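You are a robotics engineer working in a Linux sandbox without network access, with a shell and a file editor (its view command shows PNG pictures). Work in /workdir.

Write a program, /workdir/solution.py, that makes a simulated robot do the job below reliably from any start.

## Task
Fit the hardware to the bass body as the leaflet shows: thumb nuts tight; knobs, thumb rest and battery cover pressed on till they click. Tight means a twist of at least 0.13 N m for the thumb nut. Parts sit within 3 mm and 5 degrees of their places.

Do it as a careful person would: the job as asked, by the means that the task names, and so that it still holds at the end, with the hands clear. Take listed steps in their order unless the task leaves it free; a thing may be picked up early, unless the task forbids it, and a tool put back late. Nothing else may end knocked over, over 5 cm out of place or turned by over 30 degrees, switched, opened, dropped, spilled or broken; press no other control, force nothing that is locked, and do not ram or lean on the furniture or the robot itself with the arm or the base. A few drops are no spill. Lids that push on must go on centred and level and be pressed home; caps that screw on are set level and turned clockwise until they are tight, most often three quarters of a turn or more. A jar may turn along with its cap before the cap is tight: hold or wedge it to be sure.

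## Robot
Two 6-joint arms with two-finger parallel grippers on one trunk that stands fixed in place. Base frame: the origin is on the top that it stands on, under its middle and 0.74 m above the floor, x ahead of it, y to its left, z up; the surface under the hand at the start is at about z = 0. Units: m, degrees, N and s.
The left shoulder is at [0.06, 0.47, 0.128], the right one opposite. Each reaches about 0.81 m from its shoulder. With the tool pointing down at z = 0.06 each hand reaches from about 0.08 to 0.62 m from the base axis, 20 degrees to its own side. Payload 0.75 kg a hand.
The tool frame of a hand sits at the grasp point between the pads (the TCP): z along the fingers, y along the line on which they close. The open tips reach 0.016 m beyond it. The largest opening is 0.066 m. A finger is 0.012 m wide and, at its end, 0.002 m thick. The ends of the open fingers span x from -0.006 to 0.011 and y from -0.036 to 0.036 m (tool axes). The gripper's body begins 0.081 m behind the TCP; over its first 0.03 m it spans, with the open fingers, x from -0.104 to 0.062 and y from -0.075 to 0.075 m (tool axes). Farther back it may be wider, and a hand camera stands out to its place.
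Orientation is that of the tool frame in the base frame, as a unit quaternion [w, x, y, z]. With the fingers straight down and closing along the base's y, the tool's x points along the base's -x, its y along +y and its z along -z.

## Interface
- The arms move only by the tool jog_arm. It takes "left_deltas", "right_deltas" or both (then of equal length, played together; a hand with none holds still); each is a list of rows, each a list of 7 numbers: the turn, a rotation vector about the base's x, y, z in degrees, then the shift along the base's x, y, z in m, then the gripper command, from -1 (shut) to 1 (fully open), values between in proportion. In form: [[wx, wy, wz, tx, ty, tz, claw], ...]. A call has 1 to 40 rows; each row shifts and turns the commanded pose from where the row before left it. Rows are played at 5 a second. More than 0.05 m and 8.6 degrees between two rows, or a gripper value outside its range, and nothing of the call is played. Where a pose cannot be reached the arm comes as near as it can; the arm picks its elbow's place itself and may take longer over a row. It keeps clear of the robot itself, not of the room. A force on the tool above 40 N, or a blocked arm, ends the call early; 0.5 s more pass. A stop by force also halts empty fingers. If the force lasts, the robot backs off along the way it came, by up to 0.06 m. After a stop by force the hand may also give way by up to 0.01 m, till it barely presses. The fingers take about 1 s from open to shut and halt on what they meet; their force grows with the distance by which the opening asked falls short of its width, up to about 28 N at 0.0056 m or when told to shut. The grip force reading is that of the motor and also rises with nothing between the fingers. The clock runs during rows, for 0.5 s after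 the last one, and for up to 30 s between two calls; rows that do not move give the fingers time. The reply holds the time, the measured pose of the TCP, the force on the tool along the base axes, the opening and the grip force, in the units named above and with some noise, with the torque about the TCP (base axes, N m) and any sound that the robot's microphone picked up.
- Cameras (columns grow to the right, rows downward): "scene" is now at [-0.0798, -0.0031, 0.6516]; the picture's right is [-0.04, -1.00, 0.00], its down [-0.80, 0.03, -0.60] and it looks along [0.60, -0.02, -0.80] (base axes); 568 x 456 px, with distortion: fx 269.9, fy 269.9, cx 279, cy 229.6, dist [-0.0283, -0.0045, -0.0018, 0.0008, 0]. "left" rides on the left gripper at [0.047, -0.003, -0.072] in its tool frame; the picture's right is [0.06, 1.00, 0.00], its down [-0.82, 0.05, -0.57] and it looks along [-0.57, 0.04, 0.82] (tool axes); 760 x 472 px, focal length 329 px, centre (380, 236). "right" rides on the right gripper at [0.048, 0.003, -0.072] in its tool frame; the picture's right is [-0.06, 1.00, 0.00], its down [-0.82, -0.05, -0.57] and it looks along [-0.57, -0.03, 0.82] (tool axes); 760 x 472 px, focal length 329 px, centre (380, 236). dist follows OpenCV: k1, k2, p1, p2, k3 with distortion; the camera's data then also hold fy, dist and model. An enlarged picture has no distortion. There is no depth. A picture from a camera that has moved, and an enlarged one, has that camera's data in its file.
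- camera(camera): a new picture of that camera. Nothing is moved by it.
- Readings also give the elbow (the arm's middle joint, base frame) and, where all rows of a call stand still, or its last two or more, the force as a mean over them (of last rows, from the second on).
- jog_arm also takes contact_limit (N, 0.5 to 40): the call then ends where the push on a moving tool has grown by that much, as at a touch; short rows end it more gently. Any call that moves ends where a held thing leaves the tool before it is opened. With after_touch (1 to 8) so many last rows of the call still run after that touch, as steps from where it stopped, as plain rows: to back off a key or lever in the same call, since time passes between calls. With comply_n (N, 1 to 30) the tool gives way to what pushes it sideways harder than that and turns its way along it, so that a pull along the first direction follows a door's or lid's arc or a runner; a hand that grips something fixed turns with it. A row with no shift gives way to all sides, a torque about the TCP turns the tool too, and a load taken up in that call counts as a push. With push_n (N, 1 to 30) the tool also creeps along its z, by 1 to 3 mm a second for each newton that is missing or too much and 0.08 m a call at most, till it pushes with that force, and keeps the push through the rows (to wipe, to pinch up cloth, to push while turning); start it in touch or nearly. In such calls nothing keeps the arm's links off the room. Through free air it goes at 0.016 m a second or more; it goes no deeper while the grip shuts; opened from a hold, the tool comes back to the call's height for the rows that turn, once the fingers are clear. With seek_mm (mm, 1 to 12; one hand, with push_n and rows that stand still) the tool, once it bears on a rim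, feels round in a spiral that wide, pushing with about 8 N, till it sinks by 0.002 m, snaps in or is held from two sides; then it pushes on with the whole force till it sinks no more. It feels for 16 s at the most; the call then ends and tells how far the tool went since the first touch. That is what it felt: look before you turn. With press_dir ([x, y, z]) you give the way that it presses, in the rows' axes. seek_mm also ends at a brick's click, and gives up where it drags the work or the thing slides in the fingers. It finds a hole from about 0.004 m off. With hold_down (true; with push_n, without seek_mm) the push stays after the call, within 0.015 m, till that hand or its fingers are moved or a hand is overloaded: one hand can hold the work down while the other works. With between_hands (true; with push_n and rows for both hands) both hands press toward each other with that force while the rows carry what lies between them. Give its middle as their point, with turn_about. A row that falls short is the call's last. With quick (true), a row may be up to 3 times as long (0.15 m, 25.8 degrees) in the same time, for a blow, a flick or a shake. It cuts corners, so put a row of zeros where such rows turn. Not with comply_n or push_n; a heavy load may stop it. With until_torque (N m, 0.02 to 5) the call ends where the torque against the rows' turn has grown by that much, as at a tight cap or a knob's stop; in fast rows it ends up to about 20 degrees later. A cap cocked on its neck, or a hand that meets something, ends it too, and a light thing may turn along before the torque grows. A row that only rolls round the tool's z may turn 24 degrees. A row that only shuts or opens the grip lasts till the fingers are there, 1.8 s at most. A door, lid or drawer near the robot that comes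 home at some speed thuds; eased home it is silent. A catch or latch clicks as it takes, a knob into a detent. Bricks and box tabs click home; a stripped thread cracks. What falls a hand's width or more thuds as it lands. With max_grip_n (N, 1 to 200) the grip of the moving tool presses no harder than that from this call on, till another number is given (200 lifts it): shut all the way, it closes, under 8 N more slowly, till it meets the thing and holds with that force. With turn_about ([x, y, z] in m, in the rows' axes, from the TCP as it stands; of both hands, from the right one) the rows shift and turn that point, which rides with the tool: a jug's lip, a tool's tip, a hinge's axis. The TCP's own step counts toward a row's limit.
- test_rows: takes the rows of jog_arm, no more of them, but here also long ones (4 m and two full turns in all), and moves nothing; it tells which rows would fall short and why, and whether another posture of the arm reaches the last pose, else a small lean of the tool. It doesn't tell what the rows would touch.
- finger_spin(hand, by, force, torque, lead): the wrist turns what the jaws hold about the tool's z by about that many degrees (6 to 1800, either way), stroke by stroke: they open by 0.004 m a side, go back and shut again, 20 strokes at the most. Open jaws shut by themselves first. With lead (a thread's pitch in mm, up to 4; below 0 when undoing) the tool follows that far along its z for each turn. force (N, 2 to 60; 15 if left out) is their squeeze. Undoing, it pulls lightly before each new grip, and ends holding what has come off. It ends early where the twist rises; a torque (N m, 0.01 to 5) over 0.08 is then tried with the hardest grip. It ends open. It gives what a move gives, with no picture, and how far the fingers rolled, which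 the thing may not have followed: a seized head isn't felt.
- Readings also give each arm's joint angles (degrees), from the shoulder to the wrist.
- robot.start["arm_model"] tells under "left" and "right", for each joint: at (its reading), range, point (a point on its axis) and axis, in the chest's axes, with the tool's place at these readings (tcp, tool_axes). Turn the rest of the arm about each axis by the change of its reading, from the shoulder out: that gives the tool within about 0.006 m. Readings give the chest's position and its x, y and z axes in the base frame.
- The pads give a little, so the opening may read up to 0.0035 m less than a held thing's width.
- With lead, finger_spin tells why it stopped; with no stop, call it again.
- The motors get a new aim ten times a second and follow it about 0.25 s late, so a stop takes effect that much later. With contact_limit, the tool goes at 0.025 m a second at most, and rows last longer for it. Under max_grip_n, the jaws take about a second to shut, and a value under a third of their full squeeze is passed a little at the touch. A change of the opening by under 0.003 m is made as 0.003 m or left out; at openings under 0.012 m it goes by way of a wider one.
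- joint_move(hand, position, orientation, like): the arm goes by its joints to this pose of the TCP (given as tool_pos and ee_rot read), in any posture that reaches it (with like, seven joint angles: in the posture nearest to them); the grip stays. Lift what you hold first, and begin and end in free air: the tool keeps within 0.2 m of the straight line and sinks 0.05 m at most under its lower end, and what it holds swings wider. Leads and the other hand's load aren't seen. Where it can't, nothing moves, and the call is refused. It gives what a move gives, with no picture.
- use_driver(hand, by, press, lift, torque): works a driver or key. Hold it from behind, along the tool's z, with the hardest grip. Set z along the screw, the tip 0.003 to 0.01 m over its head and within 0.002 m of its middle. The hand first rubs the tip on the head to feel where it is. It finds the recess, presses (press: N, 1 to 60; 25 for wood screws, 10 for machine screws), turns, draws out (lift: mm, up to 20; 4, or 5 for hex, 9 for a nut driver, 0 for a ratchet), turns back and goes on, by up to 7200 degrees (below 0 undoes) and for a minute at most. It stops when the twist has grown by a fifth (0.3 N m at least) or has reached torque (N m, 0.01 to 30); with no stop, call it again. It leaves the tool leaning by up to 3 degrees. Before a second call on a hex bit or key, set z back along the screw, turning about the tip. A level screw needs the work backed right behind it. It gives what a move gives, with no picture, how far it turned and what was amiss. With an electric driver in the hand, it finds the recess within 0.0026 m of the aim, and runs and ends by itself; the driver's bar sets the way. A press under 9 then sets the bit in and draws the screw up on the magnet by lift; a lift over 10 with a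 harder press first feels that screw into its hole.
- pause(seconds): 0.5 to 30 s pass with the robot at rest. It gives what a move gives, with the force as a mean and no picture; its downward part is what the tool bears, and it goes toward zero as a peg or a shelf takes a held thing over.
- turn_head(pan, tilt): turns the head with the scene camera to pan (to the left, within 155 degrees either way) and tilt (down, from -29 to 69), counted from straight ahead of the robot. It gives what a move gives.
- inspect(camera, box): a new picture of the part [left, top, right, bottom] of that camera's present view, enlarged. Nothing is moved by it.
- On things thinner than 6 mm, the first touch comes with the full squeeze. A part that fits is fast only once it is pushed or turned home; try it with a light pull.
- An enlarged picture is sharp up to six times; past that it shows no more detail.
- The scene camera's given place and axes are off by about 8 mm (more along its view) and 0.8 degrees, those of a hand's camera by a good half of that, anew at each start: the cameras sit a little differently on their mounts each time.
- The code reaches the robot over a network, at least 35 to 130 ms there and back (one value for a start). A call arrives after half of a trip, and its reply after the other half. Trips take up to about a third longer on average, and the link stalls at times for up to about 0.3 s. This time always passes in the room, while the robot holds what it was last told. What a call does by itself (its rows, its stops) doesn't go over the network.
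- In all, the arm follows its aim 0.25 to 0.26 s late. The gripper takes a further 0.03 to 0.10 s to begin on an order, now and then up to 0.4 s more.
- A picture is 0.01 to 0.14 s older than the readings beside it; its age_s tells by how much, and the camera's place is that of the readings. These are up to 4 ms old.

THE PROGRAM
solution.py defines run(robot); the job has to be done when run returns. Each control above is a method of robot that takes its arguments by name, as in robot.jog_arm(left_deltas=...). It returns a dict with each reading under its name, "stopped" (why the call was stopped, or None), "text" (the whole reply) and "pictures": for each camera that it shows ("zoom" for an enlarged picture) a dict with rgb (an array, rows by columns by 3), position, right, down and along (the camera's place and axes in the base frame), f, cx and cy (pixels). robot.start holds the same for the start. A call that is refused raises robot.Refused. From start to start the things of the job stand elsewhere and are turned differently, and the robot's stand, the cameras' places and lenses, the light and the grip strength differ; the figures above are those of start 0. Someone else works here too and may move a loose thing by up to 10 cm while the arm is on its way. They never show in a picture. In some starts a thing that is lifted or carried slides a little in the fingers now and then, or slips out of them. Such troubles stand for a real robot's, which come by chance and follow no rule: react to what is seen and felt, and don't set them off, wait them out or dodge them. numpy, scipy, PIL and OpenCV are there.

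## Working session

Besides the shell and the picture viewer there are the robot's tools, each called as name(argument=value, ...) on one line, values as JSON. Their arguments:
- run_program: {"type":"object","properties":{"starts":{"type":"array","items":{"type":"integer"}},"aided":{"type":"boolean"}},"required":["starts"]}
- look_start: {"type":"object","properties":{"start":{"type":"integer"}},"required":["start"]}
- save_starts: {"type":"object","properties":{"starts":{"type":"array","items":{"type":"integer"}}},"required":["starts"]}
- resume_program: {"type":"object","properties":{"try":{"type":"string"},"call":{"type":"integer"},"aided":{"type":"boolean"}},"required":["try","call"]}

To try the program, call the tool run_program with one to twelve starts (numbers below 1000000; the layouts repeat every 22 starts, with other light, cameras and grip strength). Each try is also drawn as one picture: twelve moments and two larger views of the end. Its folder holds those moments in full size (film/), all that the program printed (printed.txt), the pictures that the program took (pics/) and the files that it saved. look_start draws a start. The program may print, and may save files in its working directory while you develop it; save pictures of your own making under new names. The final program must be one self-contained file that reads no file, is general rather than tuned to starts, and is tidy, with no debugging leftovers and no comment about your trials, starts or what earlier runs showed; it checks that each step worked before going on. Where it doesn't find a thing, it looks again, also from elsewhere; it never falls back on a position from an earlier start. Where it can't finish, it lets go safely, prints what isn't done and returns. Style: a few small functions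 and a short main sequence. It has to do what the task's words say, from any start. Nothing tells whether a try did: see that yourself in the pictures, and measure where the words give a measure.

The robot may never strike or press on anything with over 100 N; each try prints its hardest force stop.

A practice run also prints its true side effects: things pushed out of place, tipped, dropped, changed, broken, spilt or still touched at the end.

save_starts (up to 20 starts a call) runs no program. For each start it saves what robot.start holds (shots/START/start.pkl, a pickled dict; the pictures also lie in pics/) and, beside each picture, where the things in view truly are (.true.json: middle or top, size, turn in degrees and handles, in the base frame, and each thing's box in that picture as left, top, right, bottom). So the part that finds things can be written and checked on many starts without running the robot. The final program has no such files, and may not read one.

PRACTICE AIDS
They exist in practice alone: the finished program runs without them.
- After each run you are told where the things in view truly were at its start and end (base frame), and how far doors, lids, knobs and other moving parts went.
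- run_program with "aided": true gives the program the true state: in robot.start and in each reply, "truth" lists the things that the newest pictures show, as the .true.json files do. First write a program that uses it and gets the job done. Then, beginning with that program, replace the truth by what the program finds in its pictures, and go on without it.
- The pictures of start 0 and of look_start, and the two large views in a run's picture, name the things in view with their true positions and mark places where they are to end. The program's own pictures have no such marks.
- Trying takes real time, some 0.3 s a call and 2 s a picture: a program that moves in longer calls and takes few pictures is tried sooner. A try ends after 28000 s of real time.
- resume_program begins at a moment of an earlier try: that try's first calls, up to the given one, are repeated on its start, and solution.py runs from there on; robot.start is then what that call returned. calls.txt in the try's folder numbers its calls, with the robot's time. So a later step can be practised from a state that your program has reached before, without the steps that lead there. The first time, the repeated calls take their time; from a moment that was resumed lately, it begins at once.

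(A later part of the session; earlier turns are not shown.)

run_program(starts=[34,36,40,41,37,27,35,38,39,33], aided=true)

```text
start 34: the program ran to its end; ended at 3303 s after 990 calls; force stops 0; side effects: none; picture: runs/028_start34/film.png
truly, at the start (base frame, m): bass body middle [0.297, -0.011, 0.028], turned -177.0 degrees; pickup middle [0.656, 0.265, 0.014], turned -4.0 degrees; pickup middle [0.242, 0.344, 0.014], turned -153.0 degrees; preamp module middle [0.522, 0.277, 0.009], turned 16.0 degrees; block battery middle [0.445, 0.441, 0.009], turned -174.0 degrees; bridge plate middle [0.356, -0.314, 0.006], turned 96.0 degrees; saddle middle [0.506, -0.53, 0.009], turned -87.0 degrees; saddle middle [0.529, -0.403, 0.009], turned -104.0 degrees; saddle middle [0.341, -0.416, 0.009], turned -97.0 degrees; saddle middle [0.556, -0.49, 0.009], turned 178.0 degrees; control plate middle [0.639, -0.438, 0.016], turned -99.0 degrees; battery cover middle [0.291, 0.201, 0.006], turned 163.0 degrees; thumb rest middle [0.343, 0.317, 0.008], turned -94.0 degrees; dome knob middle [0.448, 0.215, 0.009], turned -51.0 degrees; dome knob middle [0.392, 0.262, 0.009], turned 72.0 degrees; dome knob middle [0.543, 0.337, 0.009], turned 47.0 degrees
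truly, at the end (base frame, m): bass body middle [0.297, -0.011, 0.028], turned -177.0 degrees; pickup middle [0.656, 0.265, 0.014], turned -4.0 degrees; pickup middle [0.331, -0.013, 0.04], turned -177.0 degrees; preamp module middle [0.202, 0.081, 0.017], turned 4.0 degrees; block battery middle [0.238, -0.116, 0.027], turned -177.0 degrees; bridge plate middle [0.356, -0.314, 0.006], turned 96.0 degrees; saddle middle [0.506, -0.53, 0.009], turned -87.0 degrees; saddle middle [0.529, -0.403, 0.009], turned -104.0 degrees; saddle middle [0.341, -0.416, 0.009], turned -97.0 degrees; saddle middle [0.556, -0.49, 0.009], turned 178.0 degrees; control plate middle [0.639, -0.438, 0.016], turned -99.0 degrees; battery cover middle [0.291, 0.201, 0.006], turned 163.0 degrees; thumb rest middle [0.343, 0.317, 0.008], turned -94.0 degrees; dome knob middle [0.448, 0.215, 0.009], turned -51.0 degrees; dome knob middle [0.392, 0.262, 0.009], turned 72.0 degrees; dome knob middle [0.543, 0.337, 0.009], turned 47.0 degrees
Not fitted: pickup, control plate, bridge plate, thumb nut, thumb nut, thumb nut, thumb nut, saddle, saddle, saddle, saddle, knob, knob, knob, thumb rest, battery cover
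calls 990 robot s 3302.7 real 4417 cpu 1490 MB 471

start 36: the program ran to its end; ended at 2159 s after 1117 calls; force stops 0; side effects: none; picture: runs/028_start36/film.png
truly, at the start (base frame, m): bass body middle [0.287, 0.022, 0.028], turned -171.0 degrees; pickup middle [0.397, 0.24, 0.014], turned -99.0 degrees; pickup middle [0.344, 0.417, 0.014], turned -64.0 degrees; preamp module middle [0.336, 0.323, 0.009], turned 25.0 degrees; block battery middle [0.245, 0.326, 0.009], turned -52.0 degrees; bridge plate middle [0.379, -0.293, 0.006], turned -158.0 degrees; saddle middle [0.548, -0.437, 0.009], turned -148.0 degrees; saddle middle [0.533, -0.343, 0.009], turned -66.0 degrees; saddle middle [0.581, -0.388, 0.009], turned -164.0 degrees; saddle middle [0.3, -0.184, 0.009], turned -117.0 degrees; control plate middle [0.259, -0.401, 0.016], turned 63.0 degrees; battery cover middle [0.556, 0.445, 0.006], turned 55.0 degrees; thumb rest middle [0.617, 0.254, 0.008], turned -46.0 degrees; dome knob middle [0.526, 0.227, 0.009], turned -27.0 degrees; dome knob middle [0.495, 0.36, 0.009], turned -157.0 degrees; dome knob middle [0.499, 0.285, 0.009], turned -132.0 degrees
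truly, at the end (base frame, m): bass body middle [0.284, 0.017, 0.028], turned -167.0 degrees; pickup middle [0.318, 0.019, 0.04], turned -167.0 degrees; pickup middle [0.235, 0.001, 0.04], turned -167.0 degrees; block battery middle [0.242, -0.097, 0.027], turned -167.0 degrees; bridge plate middle [0.145, -0.019, 0.046], turned -167.0 degrees; saddle middle [0.151, -0.046, 0.053], turned 13.0 degrees; saddle middle [0.143, -0.01, 0.053], turned 13.0 degrees; saddle middle [0.147, -0.028, 0.053], turned 13.0 degrees; saddle middle [0.139, 0.009, 0.053], turned -167.0 degrees; control plate middle [0.176, 0.091, 0.044], turned -168.0 degrees; battery cover middle [0.242, -0.097, 0.043], turned 12.0 degrees; thumb rest middle [0.318, -0.052, 0.048], turned 13.0 degrees; dome knob middle [0.213, 0.099, 0.059], turned -167.0 degrees; dome knob middle [0.138, 0.083, 0.059], turned -174.0 degrees; dome knob middle [0.176, 0.091, 0.059], turned 109.0 degrees; thumb nut middle [0.246, 0.107, 0.056], turned 167.0 degrees
All parts are fitted.
calls 1117 robot s 2158.6 real 3286 cpu 150 MB 426

start 40: the program ran to its end; ended at 2116 s after 1014 calls; force stops 0; side effects: none; picture: runs/028_start40/film.png
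truly, at the start (base frame, m): bass body middle [0.384, -0.03, 0.028], turned -89.0 degrees; pickup middle [0.267, 0.304, 0.014], turned -87.0 degrees; pickup middle [0.252, 0.427, 0.014], turned 67.0 degrees; preamp module middle [0.183, 0.155, 0.009], turned 58.0 degrees; block battery middle [0.366, 0.337, 0.009], turned 8.0 degrees; bridge plate middle [0.381, -0.349, 0.006], turned -145.0 degrees; saddle middle [0.498, -0.322, 0.009], turned 142.0 degrees; saddle middle [0.367, -0.575, 0.009], turned 146.0 degrees; saddle middle [0.571, -0.301, 0.009], turned 51.0 degrees; saddle middle [0.108, -0.262, 0.009], turned 70.0 degrees; control plate middle [0.249, -0.349, 0.016], turned -99.0 degrees; battery cover middle [0.505, 0.444, 0.006], turned -131.0 degrees; thumb rest middle [0.461, 0.296, 0.008], turned 97.0 degrees; dome knob middle [0.428, 0.401, 0.009], turned -76.0 degrees; dome knob middle [0.651, 0.197, 0.009], turned -46.0 degrees; dome knob middle [0.542, 0.227, 0.009], turned -110.0 degrees
truly, at the end (base frame, m): bass body middle [0.382, -0.032, 0.028], turned -89.0 degrees; pickup middle [0.387, 0.002, 0.04], turned -90.0 degrees; pickup middle [0.387, -0.082, 0.04], turned -89.0 degrees; block battery middle [0.486, -0.095, 0.027], turned -89.0 degrees; bridge plate middle [0.388, -0.174, 0.046], turned -89.0 degrees; saddle middle [0.36, -0.174, 0.053], turned -89.0 degrees; saddle middle [0.417, -0.174, 0.053], turned 91.0 degrees; saddle middle [0.379, -0.174, 0.053], turned -89.0 degrees; saddle middle [0.398, -0.174, 0.053], turned -89.0 degrees; control plate middle [0.287, -0.122, 0.044], turned -89.0 degrees; battery cover middle [0.485, -0.096, 0.043], turned 90.0 degrees; thumb rest middle [0.457, -0.012, 0.048], turned 90.0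 degrees; dome knob middle [0.287, -0.16, 0.059], turned -100.0 degrees; dome knob middle [0.287, -0.122, 0.059], turned 42.0 degrees; dome knob middle [0.286, -0.084, 0.059], turned -79.0 degrees; thumb nut middle [0.287, -0.194, 0.056], turned -147.0 degrees
All parts are fitted.
calls 1014 robot s 2115.8 real 3192 cpu 158 MB 473

start 41: the program ran to its end; ended at 1797 s after 925 calls; force stops 0; side effects: none; picture: runs/028_start41/film.png
truly, at the start (base frame, m): bass body middle [0.289, -0.063, 0.028], turned -1.0 degrees; pickup middle [0.4, 0.237, 0.014], turned -117.0 degrees; pickup middle [0.254, 0.362, 0.014], turned -21.0 degrees; preamp module middle [0.498, 0.31, 0.009], turned -159.0 degrees; block battery middle [0.557, 0.385, 0.009], turned 12.0 degrees; bridge plate middle [0.322, -0.589, 0.006], turned -87.0 degrees; saddle middle [0.17, -0.415, 0.009], turned -74.0 degrees; saddle middle [0.464, -0.325, 0.009], turned -156.0 degrees; saddle middle [0.465, -0.256, 0.009], turned -114.0 degrees; saddle middle [0.652, -0.288, 0.009], turned 93.0 degrees; control plate middle [0.317, -0.324, 0.016], turned -172.0 degrees; battery cover middle [0.394, 0.397, 0.006], turned -12.0 degrees; thumb rest middle [0.569, 0.292, 0.008], turned -86.0 degrees; dome knob middle [0.292, 0.127, 0.009], turned 136.0 degrees; dome knob middle [0.44, 0.138, 0.009], turned -155.0 degrees; dome knob middle [0.325, 0.342, 0.009], turned 25.0 degrees
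truly, at the end (base frame, m): bass body middle [0.28, -0.069, 0.028], turned -6.0 degrees; pickup middle [0.247, -0.062, 0.04], turned 174.0 degrees; pickup middle [0.332, -0.07, 0.04], turned 174.0 degrees; block battery middle [0.356, 0.026, 0.027], turned -6.0 degrees; bridge plate middle [0.423, -0.078, 0.046], turned -6.0 degrees; saddle middle [0.17, -0.415, 0.009], turned -74.0 degrees; saddle middle [0.464, -0.325, 0.009], turned -156.0 degrees; saddle middle [0.465, -0.256, 0.009], turned -114.0 degrees; saddle middle [0.652, -0.288, 0.009], turned 93.0 degrees; control plate middle [0.359, -0.174, 0.044], turned 174.0 degrees; battery cover middle [0.394, 0.397, 0.006], turned -12.0 degrees; thumb rest middle [0.569, 0.292, 0.008], turned -86.0 degrees; dome knob middle [0.292, 0.127, 0.009], turned 136.0 degrees; dome knob middle [0.44, 0.138, 0.009], turned -155.0 degrees; dome knob middle [0.325, 0.342, 0.009], turned 25.0 degrees; thumb nut middle [0.418, -0.137, 0.053], turned 142.0 degrees
Not fitted: thumb nut, saddle, saddle, saddle, saddle, knob, knob, knob, thumb rest, battery cover
calls 925 robot s 1797.1 real 2612 cpu 111 MB 582

start 37: the program did not end by itself; ended at 21486 s after 6823 calls; force stops 0; side effects: bk nut3 is still touched; picture: runs/028_start37/film.png
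truly, at the start (base frame, m): bass body middle [0.261, 0.005, 0.028], turned 81.0 degrees; pickup middle [0.435, 0.333, 0.014], turned -165.0 degrees; pickup middle [0.47, 0.465, 0.014], turned 159.0 degrees; preamp module middle [0.212, 0.276, 0.009], turned 49.0 degrees; block battery middle [0.617, 0.243, 0.009], turned 163.0 degrees; bridge plate middle [0.357, -0.274, 0.006], turned -99.0 degrees; saddle middle [0.529, -0.49, 0.009], turned 12.0 degrees; saddle middle [0.437, -0.392, 0.009], turned -52.0 degrees; saddle middle [0.477, -0.47, 0.009], turned -11.0 degrees; saddle middle [0.617, -0.293, 0.009], turned -19.0 degrees; control plate middle [0.264, -0.424, 0.016], turned -5.0 degrees; battery cover middle [0.295, 0.375, 0.006], turned 11.0 degrees; thumb rest middle [0.524, 0.257, 0.008], turned -31.0 degrees; dome knob middle [0.599, 0.4, 0.009], turned 53.0 degrees; dome knob middle [0.354, 0.327, 0.009], turned 1.0 degrees; dome knob middle [0.223, 0.331, 0.009], turned -157.0 degrees
truly, at the end (base frame, m): bass body middle [0.259, 0.001, 0.028], turned 81.0 degrees; pickup middle [0.25, -0.032, 0.04], turned -99.0 degrees; pickup middle [0.262, 0.053, 0.04], turned 81.0 degrees; block battery middle [0.168, 0.081, 0.027], turned 81.0 degrees; bridge plate middle [0.277, 0.143, 0.046], turned 81.0 degrees; saddle middle [0.529, -0.49, 0.009], turned 12.0 degrees; saddle middle [0.437, -0.392, 0.009], turned -52.0 degrees; saddle middle [0.477, -0.47, 0.009], turned -11.0 degrees; saddle middle [0.617, -0.293, 0.009], turned -19.0 degrees; control plate middle [0.368, 0.074, 0.044], turned 81.0 degrees; battery cover middle [0.295, 0.375, 0.006], turned 11.0 degrees; thumb rest middle [0.524, 0.257, 0.008], turned -31.0 degrees; dome knob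 middle [0.599, 0.4, 0.009], turned 53.0 degrees; dome knob middle [0.223, 0.331, 0.009], turned -157.0 degrees; thumb nut middle [0.357, 0.003, 0.056], turned 26.0 degrees; thumb nut middle [0.379, 0.146, 0.056], turned -160.0 degrees

start 27: the program ran to its end; ended at 2494 s after 1089 calls; force stops 0; side effects: none; picture: runs/028_start27/film.png
truly, at the start (base frame, m): bass body middle [0.367, -0.018, 0.028], turned -87.0 degrees; pickup middle [0.278, 0.248, 0.014], turned -113.0 degrees; pickup middle [0.293, 0.352, 0.014], turned -114.0 degrees; preamp module middle [0.393, 0.45, 0.009], turned 139.0 degrees; block battery middle [0.275, 0.471, 0.009], turned -85.0 degrees; bridge plate middle [0.518, -0.444, 0.006], turned 127.0 degrees; saddle middle [0.156, -0.119, 0.009], turned 79.0 degrees; saddle middle [0.402, -0.499, 0.009], turned -166.0 degrees; saddle middle [0.671, -0.334, 0.009], turned 45.0 degrees; saddle middle [0.325, -0.408, 0.009], turned 43.0 degrees; control plate middle [0.255, -0.527, 0.016], turned -114.0 degrees; battery cover middle [0.495, 0.359, 0.006], turned 148.0 degrees; thumb rest middle [0.425, 0.266, 0.008], turned 6.0 degrees; dome knob middle [0.079, 0.151, 0.009], turned 62.0 degrees; dome knob middle [0.543, 0.241, 0.009], turned -141.0 degrees; dome knob middle [0.374, 0.225, 0.009], turned -97.0 degrees
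truly, at the end (base frame, m): bass body middle [0.364, -0.022, 0.028], turned -88.0 degrees; pickup middle [0.367, 0.012, 0.04], turned -87.0 degrees; pickup middle [0.37, -0.072, 0.04], turned 92.0 degrees; block battery middle [0.469, -0.082, 0.027], turned -88.0 degrees; bridge plate middle [0.374, -0.164, 0.046], turned 92.0 degrees; saddle middle [0.346, -0.164, 0.053], turned 92.0 degrees; saddle middle [0.402, -0.499, 0.009], turned -166.0 degrees; saddle middle [0.639, -0.342, 0.009], turned 47.0 degrees; saddle middle [0.365, -0.164, 0.053], turned 93.0 degrees; control plate middle [0.271, -0.114, 0.044], turned -88.0 degrees; battery cover middle [0.495, 0.359, 0.006], turned 148.0 degrees; thumb rest middle [0.425, 0.266, 0.008], turned 6.0 degrees; dome knob middle [0.079, 0.151, 0.009], turned 62.0 degrees; dome knob middle [0.543, 0.241, 0.009], turned -141.0 degrees; dome knob middle [0.374, 0.225, 0.009], turned -97.0 degrees; thumb nut middle [0.268, -0.043, 0.056], turned 73.0 degrees
Not fitted: saddle, saddle, knob, knob, knob, thumb rest, battery cover
calls 1089 robot s 2493.6 real 3712 cpu 449 MB 447

start 35: the program ran to its end; ended at 3058 s after 1561 calls; force stops 0; side effects: none; picture: runs/028_start35/film.png
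truly, at the start (base frame, m): bass body middle [0.344, 0.041, 0.028], turned -91.0 degrees; pickup middle [0.217, 0.33, 0.014], turned -135.0 degrees; pickup middle [0.232, 0.44, 0.014], turned 74.0 degrees; preamp module middle [0.373, 0.387, 0.009], turned -167.0 degrees; block battery middle [0.664, 0.47, 0.009], turned 133.0 degrees; bridge plate middle [0.41, -0.258, 0.006], turned 173.0 degrees; saddle middle [0.475, -0.25, 0.009], turned -63.0 degrees; saddle middle [0.579, -0.404, 0.009], turned 178.0 degrees; saddle middle [0.388, -0.386, 0.009], turned -115.0 degrees; saddle middle [0.508, -0.325, 0.009], turned 76.0 degrees; control plate middle [0.292, -0.314, 0.016], turned -86.0 degrees; battery cover middle [0.578, 0.292, 0.006], turned -24.0 degrees; thumb rest middle [0.359, 0.321, 0.008], turned -25.0 degrees; dome knob middle [0.43, 0.294, 0.009], turned 153.0 degrees; dome knob middle [0.484, 0.414, 0.009], turned 154.0 degrees; dome knob middle [0.347, 0.498, 0.009], turned 40.0 degrees
truly, at the end (base frame, m): bass body middle [0.337, 0.045, 0.028], turned -93.0 degrees; pickup middle [0.343, 0.078, 0.04], turned -92.0 degrees; pickup middle [0.339, -0.007, 0.04], turned 87.0 degrees; block battery middle [0.436, -0.025, 0.027], turned -92.0 degrees; bridge plate middle [0.335, -0.098, 0.046], turned 88.0 degrees; saddle middle [0.306, -0.097, 0.053], turned 88.0 degrees; saddle middle [0.363, -0.099, 0.053], turned -92.0 degrees; saddle middle [0.345, -0.098, 0.053], turned -92.0 degrees; saddle middle [0.326, -0.097, 0.053], turned 87.0 degrees; control plate middle [0.236, -0.04, 0.044], turned -93.0 degrees; battery cover middle [0.578, 0.292, 0.006], turned -24.0 degrees; thumb rest middle [0.359, 0.321, 0.008], turned -25.0 degrees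; dome knob middle [0.238, -0.002, 0.059], turned 57.0 degrees; dome knob middle [0.345, 0.142, 0.033], turned 99.0 degrees; dome knob middle [0.347, 0.498, 0.009], turned 40.0 degrees; thumb nut middle [0.392, -0.101, 0.053], turned -162.0 degrees
Not fitted: knob, knob, thumb rest, battery cover
calls 1561 robot s 3057.6 real 4032 cpu 378 MB 426

start 38: the program did not end by itself; ended at 21246 s after 7029 calls; force stops 0; side effects: bk nut1 is still touched; picture: runs/028_start38/film.png
truly, at the start (base frame, m): bass body middle [0.289, 0.02, 0.028], turned -90.0 degrees; pickup middle [0.327, 0.283, 0.014], turned 76.0 degrees; pickup middle [0.227, 0.392, 0.014], turned 95.0 degrees; preamp module middle [0.547, 0.39, 0.009], turned 20.0 degrees; block battery middle [0.546, 0.293, 0.009], turned 37.0 degrees; bridge plate middle [0.407, -0.305, 0.006], turned -8.0 degrees; saddle middle [0.505, -0.249, 0.009], turned 130.0 degrees; saddle middle [0.099, -0.248, 0.009], turned 74.0 degrees; saddle middle [0.471, -0.093, 0.009], turned -116.0 degrees; saddle middle [0.218, -0.466, 0.009], turned -174.0 degrees; control plate middle [0.287, -0.515, 0.016], turned -178.0 degrees; battery cover middle [0.506, 0.173, 0.006], turned -92.0 degrees; thumb rest middle [0.116, 0.256, 0.008], turned -107.0 degrees; dome knob middle [0.477, 0.248, 0.009], turned 20.0 degrees; dome knob middle [0.423, 0.413, 0.009], turned 7.0 degrees; dome knob middle [0.468, 0.324, 0.009], turned -56.0 degrees
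truly, at the end (base frame, m): bass body middle [0.289, 0.01, 0.028], turned -89.0 degrees; pickup middle [0.293, 0.044, 0.04], turned -89.0 degrees; pickup middle [0.295, -0.041, 0.04], turned 91.0 degrees; block battery middle [0.393, -0.052, 0.027], turned -88.0 degrees; bridge plate middle [0.297, -0.133, 0.046], turned -89.0 degrees; saddle middle [0.505, -0.249, 0.009], turned 130.0 degrees; saddle middle [0.099, -0.248, 0.009], turned 74.0 degrees; saddle middle [0.471, -0.093, 0.009], turned -116.0 degrees; saddle middle [0.218, -0.466, 0.009], turned -174.0 degrees; control plate middle [0.195, -0.082, 0.044], turned -89.0 degrees; battery cover middle [0.506, 0.173, 0.006], turned -92.0 degrees; thumb rest middle [0.116, 0.256, 0.008], turned -107.0 degrees; dome knob middle [0.489, 0.249, 0.009], turned 16.0 degrees; dome knob middle [0.423, 0.413, 0.009], turned 7.0 degrees; dome knob middle [0.468, 0.324, 0.009], turned -56.0 degrees; thumb nut middle [0.559, -0.317, 0.008], turned -174.0 degrees

start 39: the program ran to its end; ended at 1059 s after 392 calls; force stops 0; side effects: none; picture: runs/028_start39/film.png
truly, at the start (base frame, m): bass body middle [0.327, -0.011, 0.028], turned -82.0 degrees; pickup middle [0.357, 0.291, 0.014], turned 83.0 degrees; pickup middle [0.401, 0.38, 0.014], turned 91.0 degrees; preamp module middle [0.576, 0.332, 0.009], turned -16.0 degrees; block battery middle [0.11, 0.237, 0.009], turned -17.0 degrees; bridge plate middle [0.383, -0.316, 0.006], turned -96.0 degrees; saddle middle [0.274, -0.515, 0.009], turned 167.0 degrees; saddle middle [0.374, -0.458, 0.009], turned -114.0 degrees; saddle middle [0.447, -0.506, 0.009], turned -70.0 degrees; saddle middle [0.21, -0.421, 0.009],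 turned 84.0 degrees; control plate middle [0.263, -0.379, 0.016], turned -92.0 degrees; battery cover middle [0.243, 0.269, 0.006], turned -179.0 degrees; thumb rest middle [0.185, 0.423, 0.008], turned 74.0 degrees; dome knob middle [0.268, 0.348, 0.009], turned 164.0 degrees; dome knob middle [0.514, 0.242, 0.009], turned 68.0 degrees; dome knob middle [0.687, 0.256, 0.009], turned 123.0 degrees
truly, at the end (base frame, m): bass body middle [0.327, -0.011, 0.028], turned -82.0 degrees; pickup middle [0.357, 0.291, 0.014], turned 83.0 degrees; pickup middle [0.401, 0.38, 0.014], turned 91.0 degrees; preamp module middle [0.306, 0.1, 0.033], turned -104.0 degrees; block battery middle [0.438, -0.06, 0.027], turned -82.0 degrees; bridge plate middle [0.383, -0.316, 0.006], turned -96.0 degrees; saddle middle [0.274, -0.515, 0.009], turned 167.0 degrees; saddle middle [0.374, -0.458, 0.009], turned -114.0 degrees; saddle middle [0.447, -0.506, 0.009], turned -70.0 degrees; saddle middle [0.21, -0.421, 0.009], turned 84.0 degrees; control plate middle [0.263, -0.379, 0.016], turned -92.0 degrees; battery cover middle [0.243, 0.269, 0.006], turned -179.0 degrees; thumb rest middle [0.185, 0.423, 0.008], turned 74.0 degrees; dome knob middle [0.268, 0.348, 0.009], turned 164.0 degrees; dome knob middle [0.514, 0.242, 0.009], turned 68.0 degrees; dome knob middle [0.687, 0.256, 0.009], turned 123.0 degrees
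Not fitted: preamp, pickup, pickup, control plate, bridge plate, thumb nut, thumb nut, thumb nut, thumb nut, saddle, saddle, saddle, saddle, knob, knob, knob, thumb rest, battery cover
calls 392 robot s 1058.5 real 1618 cpu 324 MB 410

start 33: the program ran to its end; ended at 2760 s after 1057 calls; force stops 0; side effects: none; picture: runs/028_start33/film.png
truly, at the start (base frame, m): bass body middle [0.287, 0.023, 0.028], turned 0.0 degrees; pickup middle [0.373, 0.241, 0.014], turned 149.0 degrees; pickup middle [0.382, 0.399, 0.014], turned 173.0 degrees; preamp module middle [0.216, 0.293, 0.009], turned -35.0 degrees; block battery middle [0.556, 0.237, 0.009], turned -17.0 degrees; bridge plate middle [0.419, -0.186, 0.006], turned -80.0 degrees; saddle middle [0.38, -0.468, 0.009], turned 60.0 degrees; saddle middle [0.146, -0.349, 0.009], turned -73.0 degrees; saddle middle [0.528, -0.514, 0.009], turned -101.0 degrees; saddle middle [0.394, -0.307, 0.009], turned -143.0 degrees; control plate middle [0.144, -0.23, 0.016], turned -173.0 degrees; battery cover middle [0.573, 0.336, 0.006], turned 50.0 degrees; thumb rest middle [0.481, 0.317, 0.008], turned 89.0 degrees; dome knob middle [0.467, 0.245, 0.009], turned 168.0 degrees; dome knob middle [0.538, 0.423, 0.009], turned -122.0 degrees; dome knob middle [0.671, 0.238, 0.009], turned 133.0 degrees
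truly, at the end (base frame, m): bass body middle [0.287, 0.023, 0.028], turned 0.0 degrees; pickup middle [0.253, 0.027, 0.04], turned 0.0 degrees; pickup middle [0.339, 0.027, 0.04], turned 0.0 degrees; block battery middle [0.352, 0.125, 0.027], turned 0.0 degrees; bridge plate middle [0.473, -0.13, 0.006], turned -39.0 degrees; saddle middle [0.38, -0.468, 0.009], turned 60.0 degrees; saddle middle [0.146, -0.349, 0.009], turned -73.0 degrees; saddle middle [0.528, -0.514, 0.009], turned -101.0 degrees; saddle middle [0.394, -0.307, 0.009], turned -143.0 degrees; control plate middle [0.376, -0.073, 0.044], turned -180.0 degrees; battery cover middle [0.573, 0.336, 0.006], turned 50.0 degrees; thumb rest middle [0.481, 0.317, 0.008], turned 89.0 degrees; dome knob middle [0.467, 0.245, 0.009], turned 168.0 degrees; dome knob middle [0.538, 0.423, 0.009], turned -122.0 degrees; dome knob middle [0.671, 0.238, 0.009], turned 133.0 degrees; thumb nut middle [0.423, -0.351, 0.008], turned 142.0 degrees
Not fitted: bridge plate, thumb nut, thumb nut, thumb nut, thumb nut, saddle, saddle, saddle, saddle, knob, knob, knob, thumb rest, battery cover
calls 1057 robot s 2760.4 real 3737 cpu 624 MB 600
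```

```bash
cd /workdir; ls; ls runs | tail -20; wc -l src/*.py; cat /workdir/solution.py | head -50
```

```text
dev
pics
runs
shots
solution.py
src
start0
027_start27
027_start33
027_start34
027_start35
027_start36
027_start37
027_start38
027_start39
027_start40
027_start41
028_start27
028_start33
028_start34
028_start35
028_start36
028_start37
028_start38
028_start39
028_start40
028_start41
    83 src/a_geometry.py
    57 src/b_shapes.py
   218 src/c_edges.py
   119 src/d_kit.py
   167 src/e_body.py
   183 src/f_parts.py
   210 src/g_arm.py
   371 src/h_plan.py
   245 src/i_bench.py
   115 src/j_handle.py
   271 src/k_fitting.py
   144 src/l_search.py
   124 src/m_main.py
  2307 total
import sys,os; sys.path.insert(0,'/workdir/dev')
import harness as H
DROP=(35,38,39,33)
def run(robot):
    n=int(os.getcwd().split('start')[-1].split('/')[0])
    H.main(robot,lambda rb:(H.dropper(n) if n in DROP else None,H.S.run(rb)))
```

```bash
cd /workdir; cat dev/harness.py; cat dev/rep.py; wc -c src/*.py; ls -la runs/028_start37 | head -20; wc runs/028_start37/log.txt runs/028_start38/log.txt; nproc; free -g
```

```text
import sys; sys.path.insert(0,'/workdir/dev')
from dv import *
import dv,traceback,copy
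class Proxy:
    def __init__(s,robot): s.r=robot; s.start=robot.start; s.Refused=robot.Refused; s.n=0; s.t=0; s.log=[]; s.truth=robot.start.get('truth'); s.keep=True
    def __getattr__(s,n):
        if n.startswith('__'): raise AttributeError(n)
        f=getattr(s.r,n)
        def g(**k):
            s.n+=1; r=f(**k); s.t=r.get('time',s.t); s.last=r
            if r.get('truth'): s.truth=r['truth']
            q=dict(r); q['pictures']={c:{a:b for a,b in p.items() if a!='rgb'} for c,p in r.get('pictures',{}).items()}; s.log.append((n,k,q))
            extra={a:b for a,b in r.items() if a not in ('text','pictures','truth','time','stopped','chest position','chest axes','head pan, tilt') and not a.startswith(('left_','right_')) and 'joints allow' not in a and not a.startswith(('stopped in','hardest press'))}
            if n not in('inspect','camera') and (r.get('stopped') or extra): note('   >',n,(r.get('stopped') or '').split(';')[0],str(extra or '').replace('approached as far as the arm can','')[:170])
            return r
        return g
    def __getstate__(s): return dict(start=s.start,n=s.n,t=s.t)
    def __setstate__(s,d): s.__dict__.update(d)
RB=None; LOG=None
def fmt(w):
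    if isinstance(w,(float,np.floating)): return '%.2f'%w
    if isinstance(w,np.ndarray) and w.shape==(6,): return sh(w)
    if isinstance(w,np.ndarray) and w.shape==(4,4): return '(%.1f %.1f %.1f %.1f°)'%(*w[:3,3],yaw_of(w)/DEG)
    return str(w)
def note(*w): LOG.write(f'{RB.n} {RB.t:.0f}s '+' '.join(fmt(x) for x in w)+'\n'); LOG.flush()
def keep(name,view,*extra):
    pic={a:b for a,b in view.picture.items() if a!='rgb'}
    pickle.dump((cv2.imencode('.png',view.rgb)[1],pic,view.pose,cv2.imencode('.png',view.hidden)[1],extra),open(f'view_{RB.n:04d}_{name}.pkl','wb'))
def snap(name,view,items,**k):
    keep(name,view,[n for n,s in SHAPES.items() if s is items[0][0]],[i[1] for i in items])
    try: cv2.imwrite(f'snap_{RB.n:04d}_{name}.jpg',label(overlay(view,items,**k),f'{RB.n} {name}')[:,:,::-1],[1,93])
    except Exception as e: note('snapfail',e)
def checkpoint(bench,name):
    if not os.path.exists('ck_base.pkl'): pickle.dump((bench.grain,RB.start,bench.bare),open('ck_base.pkl','wb'))
    g,r,bare=bench.grain,bench.robot,bench.bare; bench.grain=bench.robot=bench.bare=None
    for a in bench.arms: a.robot=None; a.reply={k:v for k,v in a.reply.items() if k!='pictures'}
    pickle.dump((bench,RB.n),open(f'ck_{name}.pkl','wb')); note('CK',name)
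    bench.grain,bench.robot,bench.bare=g,r,bare
    for a in bench.arms: a.robot=r
def restore(path):
    b,RB.n=pickle.load(open(path,'rb')); b.grain,RB.start,b.bare=pickle.load(open(os.path.dirname(path)+'/ck_base.pkl','rb')); b.robot=RB
    K={k.name:k for k in KINDS}
    for a in b.arms: a.robot=RB; a.mishaps=[]
    for p in b.parts: p.kind=K[p.kind.name]
    return b
def truth(kind,pose,r=25):
    for t in RB.truth or []:
        if NAMES.get(t['name'],t['name'])==kind.name and norm(np.array(t['centre'][:2])*1000-pose[:2,3])<r: note('  TRUTH',np.array(t['centre'])*1000,t['yaw'],t['tilt'],np.array(t['foot_top_z'])*1000)
def resume(path,first=None,last=19):
    b=restore(path); steps=[(k,p) for k in KINDS for p in k.places]
    for i in range(int(path.split('_')[-1][:-4]) if first is None else first,last):
        if not fill(b,*steps[i]): print('FAILED at',i); break
    b.park(); return b
def spy():
    f=S.sight_fitted
    def g(bench,part,place):
        try: return f(bench,part,place)
        finally: truth(part.kind,bench.body@place,8)
    S.sight_fitted=g
def main(robot,fn):
    global RB,LOG
    RB=Proxy(robot); LOG=open('log.txt','w'); S.note=note; S.snap=snap; S.checkpoint=checkpoint; S.print=lambda *a: None if a[0].startswith('Trying') else print(*a); spy(); t=time.time()
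    try: fn(RB)
    except Exception: note(traceback.format_exc()); print(traceback.format_exc()[-700:])
    finally: pickle.dump(RB.log,open('log.pkl','wb')); print('calls',RB.n,'robot s',RB.t,'real',round(time.time()-t),'cpu',round(time.process_time()),'MB',__import__('resource').getrusage(0).ru_maxrss//1024)

def dropper(seed,p=0.6,kinds=None,lean=35):
    """practice only: lets go of a carried part on its way, to exercise the recovery"""
    rng=np.random.default_rng(seed); take=S.take; done={}
    def g(bench,part,leg):
        take(bench,part,leg); k=part.kind; key=(k.name,sum(q.place is not None for q in bench.parts))
        if key in done or (kinds and k.name not in kinds): return
        done[key]=1
        if rng.random()>p: return
        a=leg.arm; goal=raised(leg.goal,k.travel+22)@inverse(a.grip); t=moved(a.tool,gap(goal,a.tool)*rng.uniform(.15,.85))
        big=k.size.max()>60; t=t@twist(np.r_[rng.uniform(-1,1,2)*(5 if big else lean)*DEG,0,0,0,0]); rel=bench.relief(part); t[2,3]=30
        load=np.vstack([finger_points(66),carry(a.grip,bulk_points(k))])
        for _ in range(40):
            if rel.clearance(a,a.solve(t),load)>16: break
            t=raised(t,4)
        if a.room_to_move(a.solve(t))<0 or t[2,3]>150: return
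        bench.travel(a,t); a.set_opening(66); note('TROUBLE',k.name,'DROP'); a.opening=0; h=a.call
        raise Trouble('test')
    S.take=g; holds=S.holds; S.holds=lambda arm: holds(arm) and arm.claw==0
import sys,re,glob
for run in sys.argv[1:]:
  for d in sorted(glob.glob(f'/workdir/runs/{run}*')):
    L=open(d+'/log.txt').read().split('\n'); out=[]; cur=None; last=None
    for l in L:
        m=re.match(r'(\d+) (\d+)s (.*)',l)
        if not m: continue
        n,t,x=m.groups(); x=x.strip(); w=None
        if x.startswith('CK'): w=f'| {x[3:]}@{n}'
        elif x.startswith('LEG'):
            g=re.match(r'LEG (.*) (left|right) (\S+) (\S+) (True|False|fit|relay|turn)',x); w=g[1][:2]+g[1][-1]+g[2][0].upper()+f'{float(g[4]):.0f}'+('' if g[5] in('True','fit') else '^' if g[5]=='turn' else '~')
        elif x.startswith('OUT'): w='o'
        elif x.startswith('pressed'): w='P'+x.split()[1]
        elif x.startswith('tighten'): w='T'+x.split()[1][0]+x.split()[2].split('.')[0]
        elif x.startswith(('TROUBLE','NOT PUT')): w=f'<{n}:'+re.sub(r'stopped in row \d+ \(\w+ hand\): |; the commanded.*|the ','',x[8:])[-38:]+'>'
        elif 'leant' in x: w=f'!LEANT{n}'
        elif 'would meet' in x: w='!self'
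        elif 'out of reach' in x: w='!reach'
        elif 'heard' in x and 'snap' not in x: w='!'+x.split("'heard': ")[1][:14]
        elif x.startswith('examine'): w='ex'
        if w and (w!=last or w=='o'): out.append(w)
        last=w or last
    print(d.split('/')[-1],t+'s',' '.join(out)[:1800]+(' CRASH' if any('Traceback' in l for l in L) else ''))
  2263 src/a_geometry.py
  2447 src/b_shapes.py
 11341 src/c_edges.py
  7148 src/d_kit.py
  9345 src/e_body.py
  9202 src/f_parts.py
 10569 src/g_arm.py
 19707 src/h_plan.py
 11834 src/i_bench.py
  5766 src/j_handle.py
 13121 src/k_fitting.py
  7037 src/l_search.py
  4496 src/m_main.py
114276 total
total 139456
drwxr-xr-x  4 agent agent    20480 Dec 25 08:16 .
drwxr-xr-x 72 agent agent     4096 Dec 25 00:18 ..
-rw-r--r--  1 agent agent   150456 Jan  1  1970 calls.txt
-rw-r--r--  1 agent agent   145137 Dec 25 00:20 ck_0.pkl
-rw-r--r--  1 agent agent   145290 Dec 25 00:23 ck_1.pkl
-rw-r--r--  1 agent agent   145443 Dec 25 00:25 ck_2.pkl
-rw-r--r--  1 agent agent   145584 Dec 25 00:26 ck_3.pkl
-rw-r--r--  1 agent agent   145739 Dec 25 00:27 ck_4.pkl
-rw-r--r--  1 agent agent   146073 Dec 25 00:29 ck_5.pkl
-rw-r--r--  1 agent agent   146230 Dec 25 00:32 ck_6.pkl
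-rw-r--r--  1 agent agent   146392 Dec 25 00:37 ck_7.pkl
-rw-r--r--  1 agent agent   146602 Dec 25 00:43 ck_8.pkl
-rw-r--r--  1 agent agent   146768 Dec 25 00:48 ck_9.pkl
-rw-r--r--  1 agent agent 29663958 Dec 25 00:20 ck_base.pkl
drwxr-xr-x  2 agent agent     4096 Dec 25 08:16 film
-rw-r--r--  1 agent agent  1125002 Jan  1  1970 film.png
-rw-r--r--  1 agent agent   372866 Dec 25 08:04 log.txt
drwxr-xr-x  2 agent agent   131072 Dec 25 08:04 pics
-rw-r--r--  1 agent agent        0 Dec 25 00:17 printed.txt
  6087  62982 372866 runs/028_start37/log.txt
  5961  62060 362414 runs/028_start38/log.txt
 12048 125042 735280 total
2
               total        used        free      shared  buff/cache   available
Mem:               3           0           2           0           0           3
Swap:              0           0           0
```

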